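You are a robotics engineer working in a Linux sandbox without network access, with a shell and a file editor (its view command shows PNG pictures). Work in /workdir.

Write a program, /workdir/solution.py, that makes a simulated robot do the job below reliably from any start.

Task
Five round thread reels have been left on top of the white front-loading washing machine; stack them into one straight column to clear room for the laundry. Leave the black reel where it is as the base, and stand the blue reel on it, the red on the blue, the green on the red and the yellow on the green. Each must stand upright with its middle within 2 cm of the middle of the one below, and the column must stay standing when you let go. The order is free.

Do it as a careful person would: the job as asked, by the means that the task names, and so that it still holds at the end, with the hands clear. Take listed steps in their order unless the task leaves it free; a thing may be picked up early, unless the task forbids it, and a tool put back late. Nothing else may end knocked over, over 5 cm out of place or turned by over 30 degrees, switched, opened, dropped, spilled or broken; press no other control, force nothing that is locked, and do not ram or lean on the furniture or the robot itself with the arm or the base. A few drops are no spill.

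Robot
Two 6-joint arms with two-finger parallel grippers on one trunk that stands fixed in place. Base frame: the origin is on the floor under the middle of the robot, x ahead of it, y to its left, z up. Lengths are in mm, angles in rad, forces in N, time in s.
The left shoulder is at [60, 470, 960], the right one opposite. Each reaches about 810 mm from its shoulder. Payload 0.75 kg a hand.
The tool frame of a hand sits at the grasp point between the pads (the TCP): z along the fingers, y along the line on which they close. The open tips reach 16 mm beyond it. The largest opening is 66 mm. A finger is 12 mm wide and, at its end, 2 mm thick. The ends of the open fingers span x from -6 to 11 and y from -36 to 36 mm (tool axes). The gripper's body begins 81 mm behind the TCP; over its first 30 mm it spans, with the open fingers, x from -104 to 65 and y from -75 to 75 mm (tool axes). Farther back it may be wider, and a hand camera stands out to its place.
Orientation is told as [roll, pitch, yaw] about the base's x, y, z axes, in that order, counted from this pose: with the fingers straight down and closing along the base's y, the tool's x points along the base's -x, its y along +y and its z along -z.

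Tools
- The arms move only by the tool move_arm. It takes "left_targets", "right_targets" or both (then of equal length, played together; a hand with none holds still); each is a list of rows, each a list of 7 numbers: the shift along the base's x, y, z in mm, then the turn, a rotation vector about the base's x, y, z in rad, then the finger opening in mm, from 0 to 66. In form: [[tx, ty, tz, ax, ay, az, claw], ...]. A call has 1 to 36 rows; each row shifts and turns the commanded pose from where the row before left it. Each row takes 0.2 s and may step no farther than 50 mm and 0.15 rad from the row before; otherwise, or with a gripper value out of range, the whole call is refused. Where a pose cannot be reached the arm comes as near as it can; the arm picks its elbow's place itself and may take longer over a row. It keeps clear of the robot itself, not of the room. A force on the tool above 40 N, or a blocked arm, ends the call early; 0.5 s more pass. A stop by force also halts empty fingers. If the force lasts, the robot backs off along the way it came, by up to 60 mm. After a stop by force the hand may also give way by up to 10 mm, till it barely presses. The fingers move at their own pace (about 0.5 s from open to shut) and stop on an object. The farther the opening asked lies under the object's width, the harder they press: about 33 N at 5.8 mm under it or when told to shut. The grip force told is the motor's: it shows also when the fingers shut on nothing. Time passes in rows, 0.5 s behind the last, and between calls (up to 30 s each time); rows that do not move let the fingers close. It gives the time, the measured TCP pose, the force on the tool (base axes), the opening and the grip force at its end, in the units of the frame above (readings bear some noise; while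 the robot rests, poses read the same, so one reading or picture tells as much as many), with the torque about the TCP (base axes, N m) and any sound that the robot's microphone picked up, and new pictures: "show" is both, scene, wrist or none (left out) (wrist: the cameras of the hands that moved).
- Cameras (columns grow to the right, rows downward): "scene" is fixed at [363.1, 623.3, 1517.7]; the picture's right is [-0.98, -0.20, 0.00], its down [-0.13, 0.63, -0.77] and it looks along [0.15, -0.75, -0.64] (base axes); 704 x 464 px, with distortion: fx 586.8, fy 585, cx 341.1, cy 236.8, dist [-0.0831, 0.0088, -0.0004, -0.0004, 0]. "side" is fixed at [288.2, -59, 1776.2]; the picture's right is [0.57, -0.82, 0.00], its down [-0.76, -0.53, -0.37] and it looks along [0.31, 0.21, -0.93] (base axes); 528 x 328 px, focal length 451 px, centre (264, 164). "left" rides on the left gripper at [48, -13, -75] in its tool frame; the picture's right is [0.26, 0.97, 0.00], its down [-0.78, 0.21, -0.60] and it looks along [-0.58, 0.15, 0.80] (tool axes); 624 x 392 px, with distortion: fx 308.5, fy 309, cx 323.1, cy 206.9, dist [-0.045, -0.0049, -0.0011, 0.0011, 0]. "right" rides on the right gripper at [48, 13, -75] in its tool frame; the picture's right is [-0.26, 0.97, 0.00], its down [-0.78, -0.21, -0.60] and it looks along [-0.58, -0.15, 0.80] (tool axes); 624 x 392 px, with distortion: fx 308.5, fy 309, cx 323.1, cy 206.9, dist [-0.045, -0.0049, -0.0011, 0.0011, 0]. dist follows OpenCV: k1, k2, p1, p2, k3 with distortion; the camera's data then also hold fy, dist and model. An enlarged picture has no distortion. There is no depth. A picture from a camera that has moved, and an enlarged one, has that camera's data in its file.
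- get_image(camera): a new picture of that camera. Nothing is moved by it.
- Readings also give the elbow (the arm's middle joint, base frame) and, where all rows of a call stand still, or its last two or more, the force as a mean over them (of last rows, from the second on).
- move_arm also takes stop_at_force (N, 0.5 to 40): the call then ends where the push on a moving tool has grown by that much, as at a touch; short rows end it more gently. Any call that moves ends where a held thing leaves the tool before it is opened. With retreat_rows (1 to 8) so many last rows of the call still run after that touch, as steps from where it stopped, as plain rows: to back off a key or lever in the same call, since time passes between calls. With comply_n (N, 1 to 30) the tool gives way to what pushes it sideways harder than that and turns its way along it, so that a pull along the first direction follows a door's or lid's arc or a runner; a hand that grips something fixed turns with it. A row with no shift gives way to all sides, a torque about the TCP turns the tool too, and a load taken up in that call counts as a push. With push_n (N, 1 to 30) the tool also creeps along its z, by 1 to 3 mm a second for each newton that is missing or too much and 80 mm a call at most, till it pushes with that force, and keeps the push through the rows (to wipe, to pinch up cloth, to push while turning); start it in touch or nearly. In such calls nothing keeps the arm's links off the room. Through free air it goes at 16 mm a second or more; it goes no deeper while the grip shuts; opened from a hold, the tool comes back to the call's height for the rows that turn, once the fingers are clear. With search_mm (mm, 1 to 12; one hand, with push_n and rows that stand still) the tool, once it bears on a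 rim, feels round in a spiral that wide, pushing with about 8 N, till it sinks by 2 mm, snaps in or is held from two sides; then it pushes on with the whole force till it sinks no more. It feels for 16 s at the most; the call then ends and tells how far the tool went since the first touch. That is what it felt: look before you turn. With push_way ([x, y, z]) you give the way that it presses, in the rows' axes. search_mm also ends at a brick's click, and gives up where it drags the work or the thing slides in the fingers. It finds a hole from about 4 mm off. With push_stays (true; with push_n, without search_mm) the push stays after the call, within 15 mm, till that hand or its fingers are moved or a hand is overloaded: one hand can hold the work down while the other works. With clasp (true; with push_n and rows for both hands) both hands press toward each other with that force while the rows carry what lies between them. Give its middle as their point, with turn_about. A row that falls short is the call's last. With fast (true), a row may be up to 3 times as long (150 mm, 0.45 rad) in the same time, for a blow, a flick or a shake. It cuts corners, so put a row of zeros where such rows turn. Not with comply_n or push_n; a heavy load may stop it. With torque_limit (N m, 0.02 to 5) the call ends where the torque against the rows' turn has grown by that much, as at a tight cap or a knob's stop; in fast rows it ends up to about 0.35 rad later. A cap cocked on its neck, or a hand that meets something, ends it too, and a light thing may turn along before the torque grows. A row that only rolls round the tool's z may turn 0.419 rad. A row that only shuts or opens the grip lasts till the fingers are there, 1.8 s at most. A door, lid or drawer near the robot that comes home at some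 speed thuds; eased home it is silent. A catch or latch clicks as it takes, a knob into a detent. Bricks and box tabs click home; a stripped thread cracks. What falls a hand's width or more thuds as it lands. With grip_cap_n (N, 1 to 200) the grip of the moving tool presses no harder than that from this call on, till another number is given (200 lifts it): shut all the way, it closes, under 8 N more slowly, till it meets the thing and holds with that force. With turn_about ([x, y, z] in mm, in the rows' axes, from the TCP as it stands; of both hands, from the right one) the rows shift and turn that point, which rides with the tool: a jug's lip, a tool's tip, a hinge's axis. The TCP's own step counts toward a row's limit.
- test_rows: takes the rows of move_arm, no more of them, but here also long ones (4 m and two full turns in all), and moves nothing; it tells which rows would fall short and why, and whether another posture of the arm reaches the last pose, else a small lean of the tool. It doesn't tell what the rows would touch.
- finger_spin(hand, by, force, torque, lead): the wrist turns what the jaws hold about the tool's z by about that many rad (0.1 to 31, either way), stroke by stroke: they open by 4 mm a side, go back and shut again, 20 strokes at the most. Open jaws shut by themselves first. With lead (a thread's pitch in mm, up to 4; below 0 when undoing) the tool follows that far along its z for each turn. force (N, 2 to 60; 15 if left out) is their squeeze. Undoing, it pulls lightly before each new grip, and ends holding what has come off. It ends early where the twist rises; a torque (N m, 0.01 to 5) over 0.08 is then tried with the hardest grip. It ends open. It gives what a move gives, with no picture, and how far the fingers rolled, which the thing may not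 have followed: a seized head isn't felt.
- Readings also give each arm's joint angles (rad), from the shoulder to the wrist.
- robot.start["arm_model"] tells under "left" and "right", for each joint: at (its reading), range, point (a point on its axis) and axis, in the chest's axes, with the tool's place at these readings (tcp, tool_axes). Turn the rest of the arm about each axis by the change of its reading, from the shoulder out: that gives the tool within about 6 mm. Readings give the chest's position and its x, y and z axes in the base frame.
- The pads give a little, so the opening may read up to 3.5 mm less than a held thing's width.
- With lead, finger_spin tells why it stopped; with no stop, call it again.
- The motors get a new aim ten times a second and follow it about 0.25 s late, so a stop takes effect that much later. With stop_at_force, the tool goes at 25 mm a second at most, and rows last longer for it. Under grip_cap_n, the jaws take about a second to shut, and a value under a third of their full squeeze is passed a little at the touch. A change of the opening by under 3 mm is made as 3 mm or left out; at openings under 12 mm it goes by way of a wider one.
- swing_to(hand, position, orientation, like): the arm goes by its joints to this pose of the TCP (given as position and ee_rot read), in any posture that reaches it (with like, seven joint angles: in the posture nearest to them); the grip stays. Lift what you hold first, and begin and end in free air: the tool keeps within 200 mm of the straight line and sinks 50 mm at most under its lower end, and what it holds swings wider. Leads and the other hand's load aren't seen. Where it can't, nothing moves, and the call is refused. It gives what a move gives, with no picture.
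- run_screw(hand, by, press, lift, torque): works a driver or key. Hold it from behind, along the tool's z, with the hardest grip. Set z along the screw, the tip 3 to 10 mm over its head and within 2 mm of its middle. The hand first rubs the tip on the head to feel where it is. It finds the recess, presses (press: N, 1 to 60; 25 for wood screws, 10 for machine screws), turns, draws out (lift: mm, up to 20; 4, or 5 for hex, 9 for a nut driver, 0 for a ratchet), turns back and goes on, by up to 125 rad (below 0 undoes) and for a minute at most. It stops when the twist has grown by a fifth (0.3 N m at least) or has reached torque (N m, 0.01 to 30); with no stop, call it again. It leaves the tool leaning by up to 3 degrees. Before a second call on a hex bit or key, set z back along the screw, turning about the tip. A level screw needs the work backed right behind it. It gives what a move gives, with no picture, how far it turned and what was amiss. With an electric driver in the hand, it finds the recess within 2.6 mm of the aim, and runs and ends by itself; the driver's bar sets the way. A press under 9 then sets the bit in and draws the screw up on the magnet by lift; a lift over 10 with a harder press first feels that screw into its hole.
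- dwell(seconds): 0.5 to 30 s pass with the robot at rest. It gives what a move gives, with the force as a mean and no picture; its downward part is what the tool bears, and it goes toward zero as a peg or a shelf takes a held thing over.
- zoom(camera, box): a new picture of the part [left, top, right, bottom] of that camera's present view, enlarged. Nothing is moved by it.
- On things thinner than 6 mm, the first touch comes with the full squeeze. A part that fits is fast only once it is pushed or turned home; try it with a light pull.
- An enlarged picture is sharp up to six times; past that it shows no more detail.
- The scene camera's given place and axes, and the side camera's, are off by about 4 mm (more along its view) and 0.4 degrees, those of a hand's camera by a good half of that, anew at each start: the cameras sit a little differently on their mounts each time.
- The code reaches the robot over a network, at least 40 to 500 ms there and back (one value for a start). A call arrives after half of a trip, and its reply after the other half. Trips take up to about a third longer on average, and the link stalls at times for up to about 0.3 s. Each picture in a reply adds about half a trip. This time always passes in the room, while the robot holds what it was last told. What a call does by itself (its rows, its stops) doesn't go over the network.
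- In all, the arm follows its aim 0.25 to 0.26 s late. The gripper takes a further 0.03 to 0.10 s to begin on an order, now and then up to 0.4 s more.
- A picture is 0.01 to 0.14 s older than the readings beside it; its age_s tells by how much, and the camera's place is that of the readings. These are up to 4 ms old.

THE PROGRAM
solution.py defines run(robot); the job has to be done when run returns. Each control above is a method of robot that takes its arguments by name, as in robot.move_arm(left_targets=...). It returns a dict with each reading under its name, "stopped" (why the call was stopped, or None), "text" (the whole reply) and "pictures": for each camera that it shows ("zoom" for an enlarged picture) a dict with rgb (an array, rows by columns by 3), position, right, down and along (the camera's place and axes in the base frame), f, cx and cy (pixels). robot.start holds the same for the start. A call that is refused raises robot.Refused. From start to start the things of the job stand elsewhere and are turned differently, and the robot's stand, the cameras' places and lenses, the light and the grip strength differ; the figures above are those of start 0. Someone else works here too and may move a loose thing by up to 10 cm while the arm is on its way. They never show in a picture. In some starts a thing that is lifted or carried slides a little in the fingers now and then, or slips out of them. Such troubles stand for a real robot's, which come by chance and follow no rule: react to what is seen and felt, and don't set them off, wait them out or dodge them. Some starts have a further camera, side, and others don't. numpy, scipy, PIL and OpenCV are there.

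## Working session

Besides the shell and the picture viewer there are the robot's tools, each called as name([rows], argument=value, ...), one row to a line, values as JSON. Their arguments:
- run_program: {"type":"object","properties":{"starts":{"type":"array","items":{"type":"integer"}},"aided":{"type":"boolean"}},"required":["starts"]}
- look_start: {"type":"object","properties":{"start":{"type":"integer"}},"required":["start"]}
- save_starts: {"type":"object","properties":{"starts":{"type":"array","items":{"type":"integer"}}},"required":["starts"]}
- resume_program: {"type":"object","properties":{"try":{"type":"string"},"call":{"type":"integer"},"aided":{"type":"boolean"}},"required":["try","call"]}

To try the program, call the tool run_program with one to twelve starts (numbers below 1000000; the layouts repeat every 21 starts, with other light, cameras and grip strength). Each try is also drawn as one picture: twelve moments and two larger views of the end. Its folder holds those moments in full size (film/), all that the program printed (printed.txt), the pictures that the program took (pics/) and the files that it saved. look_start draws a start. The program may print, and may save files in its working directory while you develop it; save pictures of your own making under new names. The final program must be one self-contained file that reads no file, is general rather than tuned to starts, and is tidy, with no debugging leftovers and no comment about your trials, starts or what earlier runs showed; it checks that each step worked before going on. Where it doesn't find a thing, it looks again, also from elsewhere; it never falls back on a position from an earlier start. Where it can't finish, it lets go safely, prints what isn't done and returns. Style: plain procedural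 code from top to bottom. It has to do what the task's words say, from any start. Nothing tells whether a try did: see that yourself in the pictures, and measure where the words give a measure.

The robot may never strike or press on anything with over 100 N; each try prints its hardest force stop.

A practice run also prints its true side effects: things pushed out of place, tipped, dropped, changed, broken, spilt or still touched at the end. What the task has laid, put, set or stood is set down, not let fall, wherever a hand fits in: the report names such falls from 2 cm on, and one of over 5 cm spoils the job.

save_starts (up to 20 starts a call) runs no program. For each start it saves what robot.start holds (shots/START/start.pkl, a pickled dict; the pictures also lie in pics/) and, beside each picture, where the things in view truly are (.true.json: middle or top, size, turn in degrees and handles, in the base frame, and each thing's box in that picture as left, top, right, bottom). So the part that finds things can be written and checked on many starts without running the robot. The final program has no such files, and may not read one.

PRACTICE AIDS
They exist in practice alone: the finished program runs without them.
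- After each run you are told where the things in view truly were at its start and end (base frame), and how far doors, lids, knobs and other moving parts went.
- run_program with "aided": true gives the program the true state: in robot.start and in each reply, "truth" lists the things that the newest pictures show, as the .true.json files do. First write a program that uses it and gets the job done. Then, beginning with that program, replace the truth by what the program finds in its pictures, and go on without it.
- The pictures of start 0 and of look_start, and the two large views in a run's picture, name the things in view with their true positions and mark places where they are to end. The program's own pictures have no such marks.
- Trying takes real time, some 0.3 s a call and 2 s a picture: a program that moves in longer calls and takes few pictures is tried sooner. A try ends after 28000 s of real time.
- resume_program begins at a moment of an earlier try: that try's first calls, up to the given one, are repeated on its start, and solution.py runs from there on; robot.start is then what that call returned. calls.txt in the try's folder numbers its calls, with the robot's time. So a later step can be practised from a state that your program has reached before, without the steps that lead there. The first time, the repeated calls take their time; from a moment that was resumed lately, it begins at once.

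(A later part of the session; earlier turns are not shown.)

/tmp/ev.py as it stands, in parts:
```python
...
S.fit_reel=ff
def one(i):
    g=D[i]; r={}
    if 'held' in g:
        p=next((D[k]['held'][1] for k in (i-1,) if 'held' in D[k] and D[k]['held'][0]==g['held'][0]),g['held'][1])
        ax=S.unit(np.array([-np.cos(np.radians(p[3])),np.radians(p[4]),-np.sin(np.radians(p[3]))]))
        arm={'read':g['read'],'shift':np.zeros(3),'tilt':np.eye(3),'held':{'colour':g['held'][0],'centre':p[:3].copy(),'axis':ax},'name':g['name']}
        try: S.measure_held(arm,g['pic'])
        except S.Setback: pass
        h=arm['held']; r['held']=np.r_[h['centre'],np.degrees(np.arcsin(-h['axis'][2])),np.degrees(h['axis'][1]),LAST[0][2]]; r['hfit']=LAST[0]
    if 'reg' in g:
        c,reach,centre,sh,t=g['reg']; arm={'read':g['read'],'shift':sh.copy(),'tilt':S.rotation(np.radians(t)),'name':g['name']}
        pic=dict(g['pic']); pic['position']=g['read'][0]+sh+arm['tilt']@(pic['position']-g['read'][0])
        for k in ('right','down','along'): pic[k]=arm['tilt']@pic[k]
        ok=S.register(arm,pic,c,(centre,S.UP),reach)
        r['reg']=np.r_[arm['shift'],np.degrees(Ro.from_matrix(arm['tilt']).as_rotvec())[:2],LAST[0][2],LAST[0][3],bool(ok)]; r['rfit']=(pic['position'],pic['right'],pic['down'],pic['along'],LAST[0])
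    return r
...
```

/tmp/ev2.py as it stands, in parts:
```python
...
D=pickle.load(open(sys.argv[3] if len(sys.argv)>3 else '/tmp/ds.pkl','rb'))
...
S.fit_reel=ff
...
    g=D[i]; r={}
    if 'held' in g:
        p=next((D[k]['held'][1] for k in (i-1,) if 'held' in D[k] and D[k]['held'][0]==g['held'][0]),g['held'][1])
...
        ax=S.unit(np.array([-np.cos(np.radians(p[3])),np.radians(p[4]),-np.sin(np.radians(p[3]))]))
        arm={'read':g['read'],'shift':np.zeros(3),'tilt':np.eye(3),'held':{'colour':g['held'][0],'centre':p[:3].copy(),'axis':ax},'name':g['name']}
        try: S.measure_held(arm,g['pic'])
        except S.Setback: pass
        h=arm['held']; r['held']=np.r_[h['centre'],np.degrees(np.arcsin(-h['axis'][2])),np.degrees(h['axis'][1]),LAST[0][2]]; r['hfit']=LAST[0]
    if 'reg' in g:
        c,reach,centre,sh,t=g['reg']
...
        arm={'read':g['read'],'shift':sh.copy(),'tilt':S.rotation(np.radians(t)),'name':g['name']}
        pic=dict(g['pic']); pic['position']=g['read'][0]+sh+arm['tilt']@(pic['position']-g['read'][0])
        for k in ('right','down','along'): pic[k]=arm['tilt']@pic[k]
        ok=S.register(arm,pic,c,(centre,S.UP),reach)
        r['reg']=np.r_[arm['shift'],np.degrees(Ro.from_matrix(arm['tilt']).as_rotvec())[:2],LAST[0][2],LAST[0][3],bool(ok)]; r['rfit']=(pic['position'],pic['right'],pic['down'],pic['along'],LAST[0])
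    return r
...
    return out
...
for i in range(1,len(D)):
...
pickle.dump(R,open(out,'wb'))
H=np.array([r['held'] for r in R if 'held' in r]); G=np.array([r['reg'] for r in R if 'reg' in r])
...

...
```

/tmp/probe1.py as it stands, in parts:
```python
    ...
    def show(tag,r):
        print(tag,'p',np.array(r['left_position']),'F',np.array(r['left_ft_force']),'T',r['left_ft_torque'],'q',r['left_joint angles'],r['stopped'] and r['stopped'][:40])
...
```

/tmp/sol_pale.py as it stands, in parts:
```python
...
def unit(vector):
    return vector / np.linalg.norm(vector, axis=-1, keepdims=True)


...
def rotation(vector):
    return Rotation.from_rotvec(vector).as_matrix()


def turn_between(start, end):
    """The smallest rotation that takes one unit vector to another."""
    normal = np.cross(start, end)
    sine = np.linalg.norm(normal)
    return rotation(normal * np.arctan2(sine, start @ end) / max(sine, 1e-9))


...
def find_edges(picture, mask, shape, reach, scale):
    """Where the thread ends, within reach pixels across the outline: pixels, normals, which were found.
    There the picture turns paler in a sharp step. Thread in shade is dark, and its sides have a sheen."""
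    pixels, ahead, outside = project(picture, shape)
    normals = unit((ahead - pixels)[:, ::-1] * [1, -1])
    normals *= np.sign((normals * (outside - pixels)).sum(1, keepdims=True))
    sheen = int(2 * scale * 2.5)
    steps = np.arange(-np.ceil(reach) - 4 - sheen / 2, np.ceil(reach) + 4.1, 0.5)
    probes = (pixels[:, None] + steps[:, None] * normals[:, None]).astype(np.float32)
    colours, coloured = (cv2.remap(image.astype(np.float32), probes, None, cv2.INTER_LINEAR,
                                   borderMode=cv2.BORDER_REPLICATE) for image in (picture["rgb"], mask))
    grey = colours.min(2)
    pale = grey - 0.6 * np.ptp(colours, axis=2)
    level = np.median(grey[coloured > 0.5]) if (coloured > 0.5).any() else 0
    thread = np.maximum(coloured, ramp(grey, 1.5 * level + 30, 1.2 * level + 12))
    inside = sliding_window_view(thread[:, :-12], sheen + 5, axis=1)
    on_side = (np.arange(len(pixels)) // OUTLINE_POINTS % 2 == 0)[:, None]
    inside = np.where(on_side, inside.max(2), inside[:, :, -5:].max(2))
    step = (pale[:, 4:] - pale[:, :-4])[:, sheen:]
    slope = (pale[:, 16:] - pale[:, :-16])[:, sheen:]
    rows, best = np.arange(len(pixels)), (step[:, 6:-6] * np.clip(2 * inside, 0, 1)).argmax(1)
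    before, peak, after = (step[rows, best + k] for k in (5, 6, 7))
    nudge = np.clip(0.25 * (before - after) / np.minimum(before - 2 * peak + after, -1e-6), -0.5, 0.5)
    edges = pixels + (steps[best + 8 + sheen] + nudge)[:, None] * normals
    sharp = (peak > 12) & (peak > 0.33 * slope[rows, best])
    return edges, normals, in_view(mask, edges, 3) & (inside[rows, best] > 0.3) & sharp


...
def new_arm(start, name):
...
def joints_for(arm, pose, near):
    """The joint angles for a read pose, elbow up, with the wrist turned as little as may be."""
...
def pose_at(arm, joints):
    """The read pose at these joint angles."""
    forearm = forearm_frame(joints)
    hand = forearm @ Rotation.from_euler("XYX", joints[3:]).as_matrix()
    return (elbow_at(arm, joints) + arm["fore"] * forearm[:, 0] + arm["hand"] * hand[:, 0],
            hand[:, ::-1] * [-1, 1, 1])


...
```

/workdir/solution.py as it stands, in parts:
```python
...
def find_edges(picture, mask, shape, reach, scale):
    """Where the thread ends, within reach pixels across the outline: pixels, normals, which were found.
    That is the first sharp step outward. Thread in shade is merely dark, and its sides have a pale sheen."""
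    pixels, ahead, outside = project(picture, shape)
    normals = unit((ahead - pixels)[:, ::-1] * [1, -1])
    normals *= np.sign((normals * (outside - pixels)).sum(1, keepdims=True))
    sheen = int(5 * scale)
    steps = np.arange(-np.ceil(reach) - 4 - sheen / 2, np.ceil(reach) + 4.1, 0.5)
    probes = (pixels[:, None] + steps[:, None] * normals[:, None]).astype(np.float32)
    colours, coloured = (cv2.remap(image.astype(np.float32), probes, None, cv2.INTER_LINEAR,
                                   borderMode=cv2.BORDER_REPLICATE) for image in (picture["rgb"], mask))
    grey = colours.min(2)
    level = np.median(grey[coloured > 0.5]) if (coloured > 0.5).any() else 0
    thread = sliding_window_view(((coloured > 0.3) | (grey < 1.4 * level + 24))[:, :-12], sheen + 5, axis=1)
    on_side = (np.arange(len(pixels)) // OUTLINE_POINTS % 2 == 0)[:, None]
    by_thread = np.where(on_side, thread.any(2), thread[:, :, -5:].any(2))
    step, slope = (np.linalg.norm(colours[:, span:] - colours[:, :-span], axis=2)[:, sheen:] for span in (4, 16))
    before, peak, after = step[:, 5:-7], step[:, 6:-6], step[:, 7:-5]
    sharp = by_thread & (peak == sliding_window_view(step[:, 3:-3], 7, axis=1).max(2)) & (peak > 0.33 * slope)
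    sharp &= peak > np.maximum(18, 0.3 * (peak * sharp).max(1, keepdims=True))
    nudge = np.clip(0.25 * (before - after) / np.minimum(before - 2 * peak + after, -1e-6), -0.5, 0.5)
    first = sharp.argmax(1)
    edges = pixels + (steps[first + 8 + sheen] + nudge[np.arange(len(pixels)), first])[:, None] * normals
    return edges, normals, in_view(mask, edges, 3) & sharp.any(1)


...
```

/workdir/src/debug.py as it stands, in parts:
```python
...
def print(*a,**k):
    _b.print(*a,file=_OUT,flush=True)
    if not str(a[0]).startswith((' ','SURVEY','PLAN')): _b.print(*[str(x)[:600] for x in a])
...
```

View /tmp/m.png

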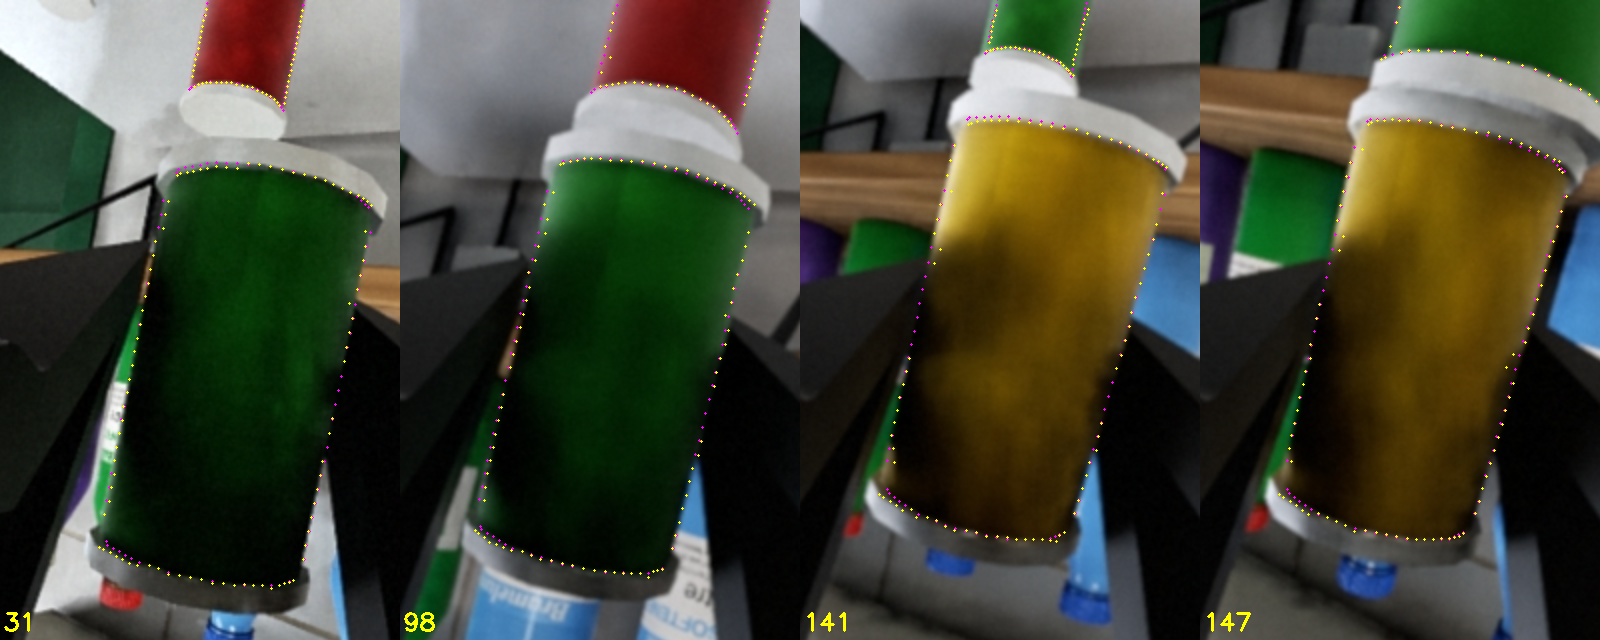

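```bash
cd /workdir
python3 - <<'E'
s=open('/tmp/ev.py').read()
s=s.replace("def one(i):\n    g=D[i]; r={}","def one(i,prev):\n    g=D[i]; r={}")
s=s.replace("        ax=S.unit(","        if prev and 'held' in prev: p=prev['held']\n        ax=S.unit(")
s=s.replace("c,reach,centre,sh,t=g['reg'];","c,reach,centre,sh,t=g['reg']\n        if prev and 'reg' in prev and reach<40: sh,t=prev['reg'][:3],np.r_[prev['reg'][3:5],0]\n       ")
a=s.index("with Pool()"); b=s.index("pickle.dump(R")
s=s[:a]+'''def seq(idx):
    out=[];prev=None
    for i in idx: prev=one(i,prev); out.append(prev)
    return out
groups=[[0]]
for i in range(1,len(D)):
    same=D[i]['name']==D[i-1]['name'] and D[i].get('held',(0,))[0]==D[i-1].get('held',(0,))[0] and D[i]['start']==D[i-1]['start']
    if same: groups[-1].append(i)
    else: groups.append([i])
with Pool() as P: R=sum(P.map(seq,groups,1),[])
'''+s[b:]+'''
for nm,cond in (('stack',lambda g:'held' in g),('pick',lambda g:'held' not in g)):
  d=np.array([np.linalg.norm(R[i]['reg'][:3]-R[i-1]['reg'][:3]) for i in range(1,min(335,len(R))) if 'reg' in R[i] and 'reg' in R[i-1] and D[i]['reg'][1]<=7 and cond(D[i])])
  q=np.array([R[i]['reg'][5] for i in range(min(335,len(R))) if 'reg' in R[i] and cond(D[i])])
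  print(nm,'close dshift p50/80/90/98',np.percentile(d,[50,80,90,98]).round(2).tolist(),'q',np.percentile(q,[2,10,25,50]).round(2).tolist())
'''
open('/tmp/ev2.py','w').write(s)
E
echo pale; python3 /tmp/ev2.py /tmp/sol_pale.py /tmp/r_a.pkl
for v in "0.33 0.3" "0.33 0.55" "0.4 0.4" "0.45 0.3" "0.4 0.6"; do set -- $v; sed "s/peak > 0.33 \* slope/peak > $1 * slope/; s/np.maximum(18, 0.3 \*/np.maximum(18, $2 */" solution.py > /tmp/sol_v.py; echo $v; python3 /tmp/ev2.py /tmp/sol_v.py /tmp/r_$1_$2.pkl; done
```

```text
pale
held q pct [37.5 51.  61.5 70.8] diff p50 [0.  0.  0.1 0.3 0.1] p80 [0.4 0.2 0.5 1.3 0.4] p90 [0.8 0.3 0.6 2.6 1. ]
reg q pct [ 2.9 44.3 63.8 81.  85.5] fails 14
stack close dshift p50/80/90/98 [0.78, 1.57, 2.22, 3.63] q [0.59, 0.74, 0.81, 0.84]
pick close dshift p50/80/90/98 [1.38, 1.89, 2.04, 2.44] q [0.72, 0.81, 0.85, 0.9]
0.33 0.3
held q pct [56.2 61.5 71.9 78.1] diff p50 [0.  0.  0.1 0.3 0.1] p80 [0.2 0.1 0.2 0.8 0.2] p90 [0.4 0.2 0.5 1.4 0.4]
reg q pct [ 3.2 48.7 62.4 79.5 84.3] fails 14
stack close dshift p50/80/90/98 [0.77, 1.62, 2.26, 3.87] q [0.6, 0.71, 0.8, 0.83]
pick close dshift p50/80/90/98 [1.36, 1.75, 1.9, 2.41] q [0.68, 0.78, 0.84, 0.9]
0.33 0.55
held q pct [55.2 64.6 71.9 78.1] diff p50 [0.  0.  0.1 0.3 0.1] p80 [0.2 0.1 0.3 1.  0.3] p90 [0.8 0.2 0.5 1.6 0.5]
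reg q pct [ 0.  45.8 62.4 79.3 84.3] fails 13
stack close dshift p50/80/90/98 [0.77, 1.62, 2.47, 3.88] q [0.56, 0.69, 0.79, 0.83]
pick close dshift p50/80/90/98 [1.37, 1.8, 2.07, 2.44] q [0.68, 0.79, 0.84, 0.9]
0.4 0.4
held q pct [55.2 61.5 71.9 78.1] diff p50 [0.  0.  0.1 0.3 0.1] p80 [0.2 0.1 0.3 1.  0.3] p90 [0.6 0.2 0.5 1.5 0.5]
reg q pct [ 0.  45.7 60.7 77.1 83.3] fails 14
stack close dshift p50/80/90/98 [0.75, 1.59, 2.22, 3.88] q [0.56, 0.67, 0.76, 0.81]
pick close dshift p50/80/90/98 [1.38, 1.82, 2.04, 2.57] q [0.7, 0.79, 0.83, 0.89]
0.45 0.3
held q pct [50.  56.2 69.8 77.1] diff p50 [0.  0.  0.1 0.3 0.1] p80 [0.2 0.2 0.2 1.2 0.3] p90 [0.7 0.3 0.4 1.8 0.7]
reg q pct [ 2.4 40.  58.  73.  81.1] fails 14
stack close dshift p50/80/90/98 [0.78, 1.71, 2.24, 3.75] q [0.42, 0.63, 0.73, 0.81]
pick close dshift p50/80/90/98 [1.37, 1.83, 2.01, 2.58] q [0.63, 0.72, 0.79, 0.86]
0.4 0.6
held q pct [54.2 61.2 71.9 77.1] diff p50 [0.  0.  0.1 0.3 0.1] p80 [0.2 0.1 0.2 0.9 0.2] p90 [0.7 0.2 0.5 1.5 0.4]
reg q pct [ 0.  48.8 61.3 76.5 83. ] fails 14
stack close dshift p50/80/90/98 [0.77, 1.76, 2.35, 3.88] q [0.54, 0.68, 0.76, 0.81]
pick close dshift p50/80/90/98 [1.36, 1.78, 2.11, 2.3] q [0.69, 0.79, 0.83, 0.89]
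```

```bash
cd /workdir && cat > /tmp/yaw.py <<'E'
import sys,pickle,numpy as np
sys.path.insert(0,'/workdir'); import solution as S
from scipy.optimize import least_squares
from scipy.spatial.transform import Rotation as Ro
np.set_printoptions(suppress=True,precision=1,linewidth=220)
D=pickle.load(open('/tmp/ds.pkl','rb')); R=pickle.load(open('/tmp/r_0.33_0.3.pkl','rb'))
F=[]
for i in range(335):
    g,r=D[i],R[i]
    if 'reg' not in r or r['reg'][5]<0.65 or r['reg'][6]<0.4: continue
    pos,a,b,c,fit=r['rfit']; T=np.column_stack([g['pic'][k] for k in ('right','down','along')])@np.column_stack([a,b,c]).T
    F.append(dict(i=i,start=g['start'],name=g['name'],held='held' in g,colour=g['reg'][0],reach=g['reg'][1],centre=g['reg'][2],read=g['read'],v=g['pic']['position']+T@(fit[0]-pos)-g['read'][0],axis=T@fit[1],vis=r['reg'][6]))
pickle.dump(F,open('/tmp/F.pkl','wb'))
seqs=[]
for f in F:
    if seqs and f['reach']<40 and all(seqs[-1][-1][k]==f[k] for k in ('start','name','held','colour')): seqs[-1].append(f)
    else: seqs.append([f])
E0=[];E1=[]
for s in seqs:
    by={f['reach']:f for f in s}
    keys=(14,12,6) if not s[0]['held'] else (14,10,6)
    if not all(k in by for k in keys): continue
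    a,b,c=(by[k] for k in keys)
    def sh(f,psi): return f['centre']-f['read'][0]-S.rotation([0,0,psi])@S.turn_between(f['axis'],S.UP)@f['v']
    r=least_squares(lambda p:np.r_[(sh(a,p[0])-sh(b,p[0]))/2,p[0]/0.06],[0.])
    r2=least_squares(lambda p:np.r_[(sh(c,p[0])-sh(b,p[0]))/2,p[0]/0.6],[0.])
    e0,e1=sh(c,0)-sh(b,0),sh(c,r.x[0])-sh(b,r.x[0])
    print(a['start'],a['name'][0],a['colour'],'S' if a['held'] else 'P','yaw %.1f late %.1f'%(np.degrees(r.x[0]),np.degrees(r2.x[0])),'way %.0f'%np.linalg.norm(c['read'][0]-b['read'][0]),e0,e1)
    E0.append(np.hypot(*e0[:2]));E1.append(np.hypot(*e1[:2]))
print(np.percentile(E0,[50,90,100]),np.percentile(E1,[50,90,100]))
for st in (0,1,14,20):
  s0=pickle.load(open(f'/workdir/shots/{st}/start.pkl','rb'))
  for n in ('left','right'):
    G=[f for f in F if f['start']==st and f['name']==n]
    if len(G)<12: continue
    arm=S.new_arm(s0,n); Q=[S.joints_for(arm,f['read'],np.zeros(6)) for f in G]
    def res(x):
        out=[]
        for f,q in zip(G,Q):
            p,Rr=S.pose_at(arm,q+x[:6]); T=Rr@S.rotation(x[9:12])@f['read'][1].T
            out.append(np.r_[p+Rr@x[12:15]+T@f['v']+x[6:9]-f['centre'],(T@f['axis'])[:2]*60])
        return np.array(out)
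    r=least_squares(lambda x:np.r_[res(x).ravel(),x[:6]/0.03,x[6:9]/10,x[9:12]/0.005,x[12:15]/2.5],np.zeros(15),loss='soft_l1')
    print(st,n,len(G),'res',np.median(abs(res(r.x)),0)*1.48,'joint deg',np.degrees(r.x[:6]),'scene',r.x[6:9],'cam',np.degrees(r.x[9:12]),r.x[12:])
E
python3 /tmp/yaw.py
```

```text
0 l blue P yaw 0.3 late -0.9 way 62 [ 0.9  0.2 -0.1] [ 1.   0.3 -0.1]
0 l red P yaw 1.7 late -2.2 way 65 [ 2.4  0.6 -0.2] [ 3.5  1.8 -0.2]
0 l green P yaw 2.5 late -1.7 way 62 [ 2.6 -0.2  0.3] [4.1 1.7 0.3]
0 r yellow P yaw -1.0 late -1.1 way 65 [-0.2  0.9  0.4] [0.2 0.3 0.4]
0 l yellow P yaw 4.6 late -3.7 way 63 [4.4 2.3 2. ] [5.6 6.8 2. ]
1 l blue P yaw 3.6 late 4.2 way 64 [-1.4 -3.5 -0.8] [ 0.7 -1.4 -0.8]
1 l black S yaw 2.0 late 2.9 way 42 [-1.  -1.5 -1.7] [-0.5 -0.4 -1.7]
1 l red P yaw 8.0 late -0.3 way 60 [ 3.1 -1.3  1.7] [6.2 5.8 1.7]
1 l green P yaw 7.7 late 1.3 way 65 [ 3.8 -1.5  2.1] [3.7 6.9 2.1]
1 r yellow P yaw -2.8 late 2.4 way 64 [ 0.6 -2.6 -3.7] [ 2.2 -4.6 -3.7]
14 l blue P yaw -1.0 late -1.6 way 62 [ 0.8  0.8 -0.4] [ 0.4  0.2 -0.4]
14 r blue P yaw -1.4 late -4.1 way 63 [-1.3  2.9  0.3] [-0.6  2.1  0.3]
14 r black S yaw -3.4 late -3.5 way 48 [0.2 2.8 0.1] [1.3 0.6 0.1]
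14 r black S yaw -4.0 late -3.2 way 51 [ 0.5  2.8 -0.1] [ 1.6  0.1 -0.1]
14 r black S yaw -3.4 late -3.8 way 48 [-0.5  2.9 -0. ] [ 0.7  0.7 -0. ]
14 r black S yaw -3.0 late -4.5 way 44 [-0.6  2.9 -0.3] [ 0.3  1.2 -0.3]
14 r red P yaw -1.6 late -2.6 way 61 [-0.5  2.  -0.1] [ 0.2  1.2 -0.1]
14 r blue S yaw -1.6 late -3.3 way 47 [-2.   1.1  2.8] [-1.6  0.3  2.8]
14 l green P yaw -0.8 late -2.4 way 60 [ 2.9  0.3 -0.5] [ 2.6 -0.2 -0.5]
14 r green P yaw 1.0 late -4.6 way 62 [-2.4  3.1 -0.2] [-3.   3.6 -0.2]
14 r yellow P yaw 1.9 late -3.5 way 67 [-2.4  2.2 -0. ] [-4.   2.9 -0. ]
20 l blue P yaw 0.9 late 0.1 way 63 [ 0.1 -0.1 -0.7] [ 0.4  0.4 -0.7]
20 r blue P yaw -3.2 late -2.6 way 61 [ 0.6  3.  -0.1] [ 2.   0.4 -0.1]
20 r red P yaw -3.2 late -4.7 way 62 [-0.9  3.4 -0.5] [ 0.4  1.6 -0.5]
20 r red P yaw -3.5 late -2.3 way 58 [2.7 3.  0.8] [ 3.6 -0.1  0.8]
20 l green P yaw 1.6 late -0.1 way 63 [ 1.9 -0.7  0. ] [2.3 0.5 0. ]
20 r green P yaw -3.3 late -2.5 way 60 [1.7 3.1 0.9] [2.8 0.2 0.9]
[2.9 3.9 5. ] [2.  6.2 8.8]
0 left 35 res [0.5 0.5 1.2 0.7 0.6] joint deg [-1.1 -0.  -0.6  3.3 -0.7  1.3] scene [-4.8  7.5  0.8] cam [-0.2 -0.1  0. ] [ 2.   0.4 -3.9]
1 left 46 res [2.1 1.5 2.7 2.  0.5] joint deg [-0.1  0.9 -1.3  1.4 -0.3 -5.5] scene [  7.3   1.9 -14. ] cam [ 0.1  0.1 -0. ] [  8.9   0.3 -14.8]
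14 right 100 res [1.1 1.1 0.7 0.3 0.1] joint deg [-1.1  0.2 -0.4  3.7  0.4  3. ] scene [ 2.6 13.3  2.7] cam [-0.4 -0.2  0. ] [ 4.  -0.4 -1.2]
20 right 29 res [1.2 0.3 1.7 0.7 0.4] joint deg [-0.   0.4 -0.7  0.8  0.1  5.5] scene [-1.6  4.5  0.2] cam [-0.1 -0.   0. ] [ 4.  -4.1  1.3]
```

```bash
cd /workdir && python3 - <<'E'
import pickle,numpy as np,sys
sys.path.insert(0,'.'); import solution as S
np.set_printoptions(suppress=True,precision=2,linewidth=220)
for i in range(0,40,3):
    s=pickle.load(open(f'shots/{i}/start.pkl','rb')); a=S.new_arm(s,'left'); p,R=a['read']; c=s['pictures']['left']; sc=s['pictures']['scene']
    print(i,R.T@(c['position']-p),R.T@c['along'],c['rgb'].shape,'f %.0f cy %.0f'%(c['f'],c['cy']),'edge %.1f'%np.degrees(np.arctan(c['cy']/c['f'])),'| scene',np.array(sc['position']).round(),'f %.0f'%sc['f'],np.array(s['left_position']).round(),np.array(s['right_position']).round())
E
```

```text
0 [ 46.24 -13.95 -74.43] [-0.58  0.15  0.8 ] (392, 624, 3) f 308 cy 207 edge 33.8 | scene [ 363.  623. 1518.] f 587 [ 308.  176. 1072.] [ 274.  -96. 1101.]
3 [ 47.84 -13.72 -74.59] [-0.58  0.15  0.8 ] (392, 624, 3) f 308 cy 207 edge 33.8 | scene [ 699.  543. 1430.] f 579 [ 276.   91. 1080.] [ 308. -174. 1118.]
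6 [ 48.72 -13.65 -74.8 ] [-0.58  0.15  0.8 ] (392, 624, 3) f 308 cy 207 edge 33.8 | scene [ 747.  368. 1600.] f 587 [ 264.  121. 1080.] [ 315. -162. 1081.]
9 [ 49.19 -11.85 -74.72] [-0.58  0.15  0.8 ] (392, 624, 3) f 308 cy 207 edge 33.8 | scene [ 766. 1002. 1582.] f 587 [ 340.  704. 1066.] [ 267. -114. 1080.]
12 [ 47.32 -12.54 -73.98] [-0.58  0.15  0.8 ] (392, 624, 3) f 308 cy 207 edge 33.8 | scene [ 743. 1035. 1568.] f 587 [ 310.  736. 1060.] [ 268. -110. 1118.]
15 [ 46.44 -12.18 -74.69] [-0.58  0.15  0.8 ] (392, 624, 3) f 308 cy 207 edge 33.8 | scene [ 570. -814. 1842.] f 587 [ 355.  685. 1067.] [ 257. -134. 1128.]
18 [ 46.28 -12.9  -74.96] [-0.58  0.15  0.8 ] (392, 624, 3) f 308 cy 207 edge 33.8 | scene [ 586. -406. 1715.] f 559 [ 337.  707. 1067.] [ 307. -176. 1110.]
21 [ 46.7  -13.62 -74.9 ] [-0.58  0.15  0.8 ] (392, 624, 3) f 308 cy 207 edge 33.8 | scene [ 724.  545. 1553.] f 534 [ 310.  173. 1072.] [ 270. -107. 1072.]
24 [ 47.45 -11.52 -74.97] [-0.58  0.15  0.8 ] (392, 624, 3) f 308 cy 207 edge 33.8 | scene [ 755.  468. 1489.] f 574 [ 275.   94. 1110.] [ 272. -102. 1079.]
27 [ 46.52 -13.88 -74.73] [-0.58  0.15  0.8 ] (392, 624, 3) f 308 cy 207 edge 33.8 | scene [ 647. -542. 1527.] f 587 [ 278.   83. 1079.] [ 267. -113. 1113.]
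30 [ 48.77 -12.13 -74.67] [-0.58  0.15  0.8 ] (392, 624, 3) f 308 cy 207 edge 33.8 | scene [ 766.  796. 1790.] f 587 [ 340.  704. 1066.] [ 263. -123. 1081.]
33 [ 46.41 -13.25 -74.69] [-0.58  0.15  0.8 ] (392, 624, 3) f 308 cy 207 edge 33.8 | scene [ 848.  957. 1610.] f 587 [ 310.  736. 1060.] [ 272. -100. 1071.]
36 [ 48.35 -11.69 -75.15] [-0.58  0.15  0.8 ] (392, 624, 3) f 308 cy 207 edge 33.8 | scene [ 838.  738. 1756.] f 587 [ 354.  685. 1068.] [ 341. -243. 1081.]
39 [ 47.07 -11.05 -74.63] [-0.58  0.15  0.8 ] (392, 624, 3) f 308 cy 207 edge 33.8 | scene [ 747.  271. 1644.] f 522 [ 261.  127. 1081.] [ 308. -175. 1080.]
```

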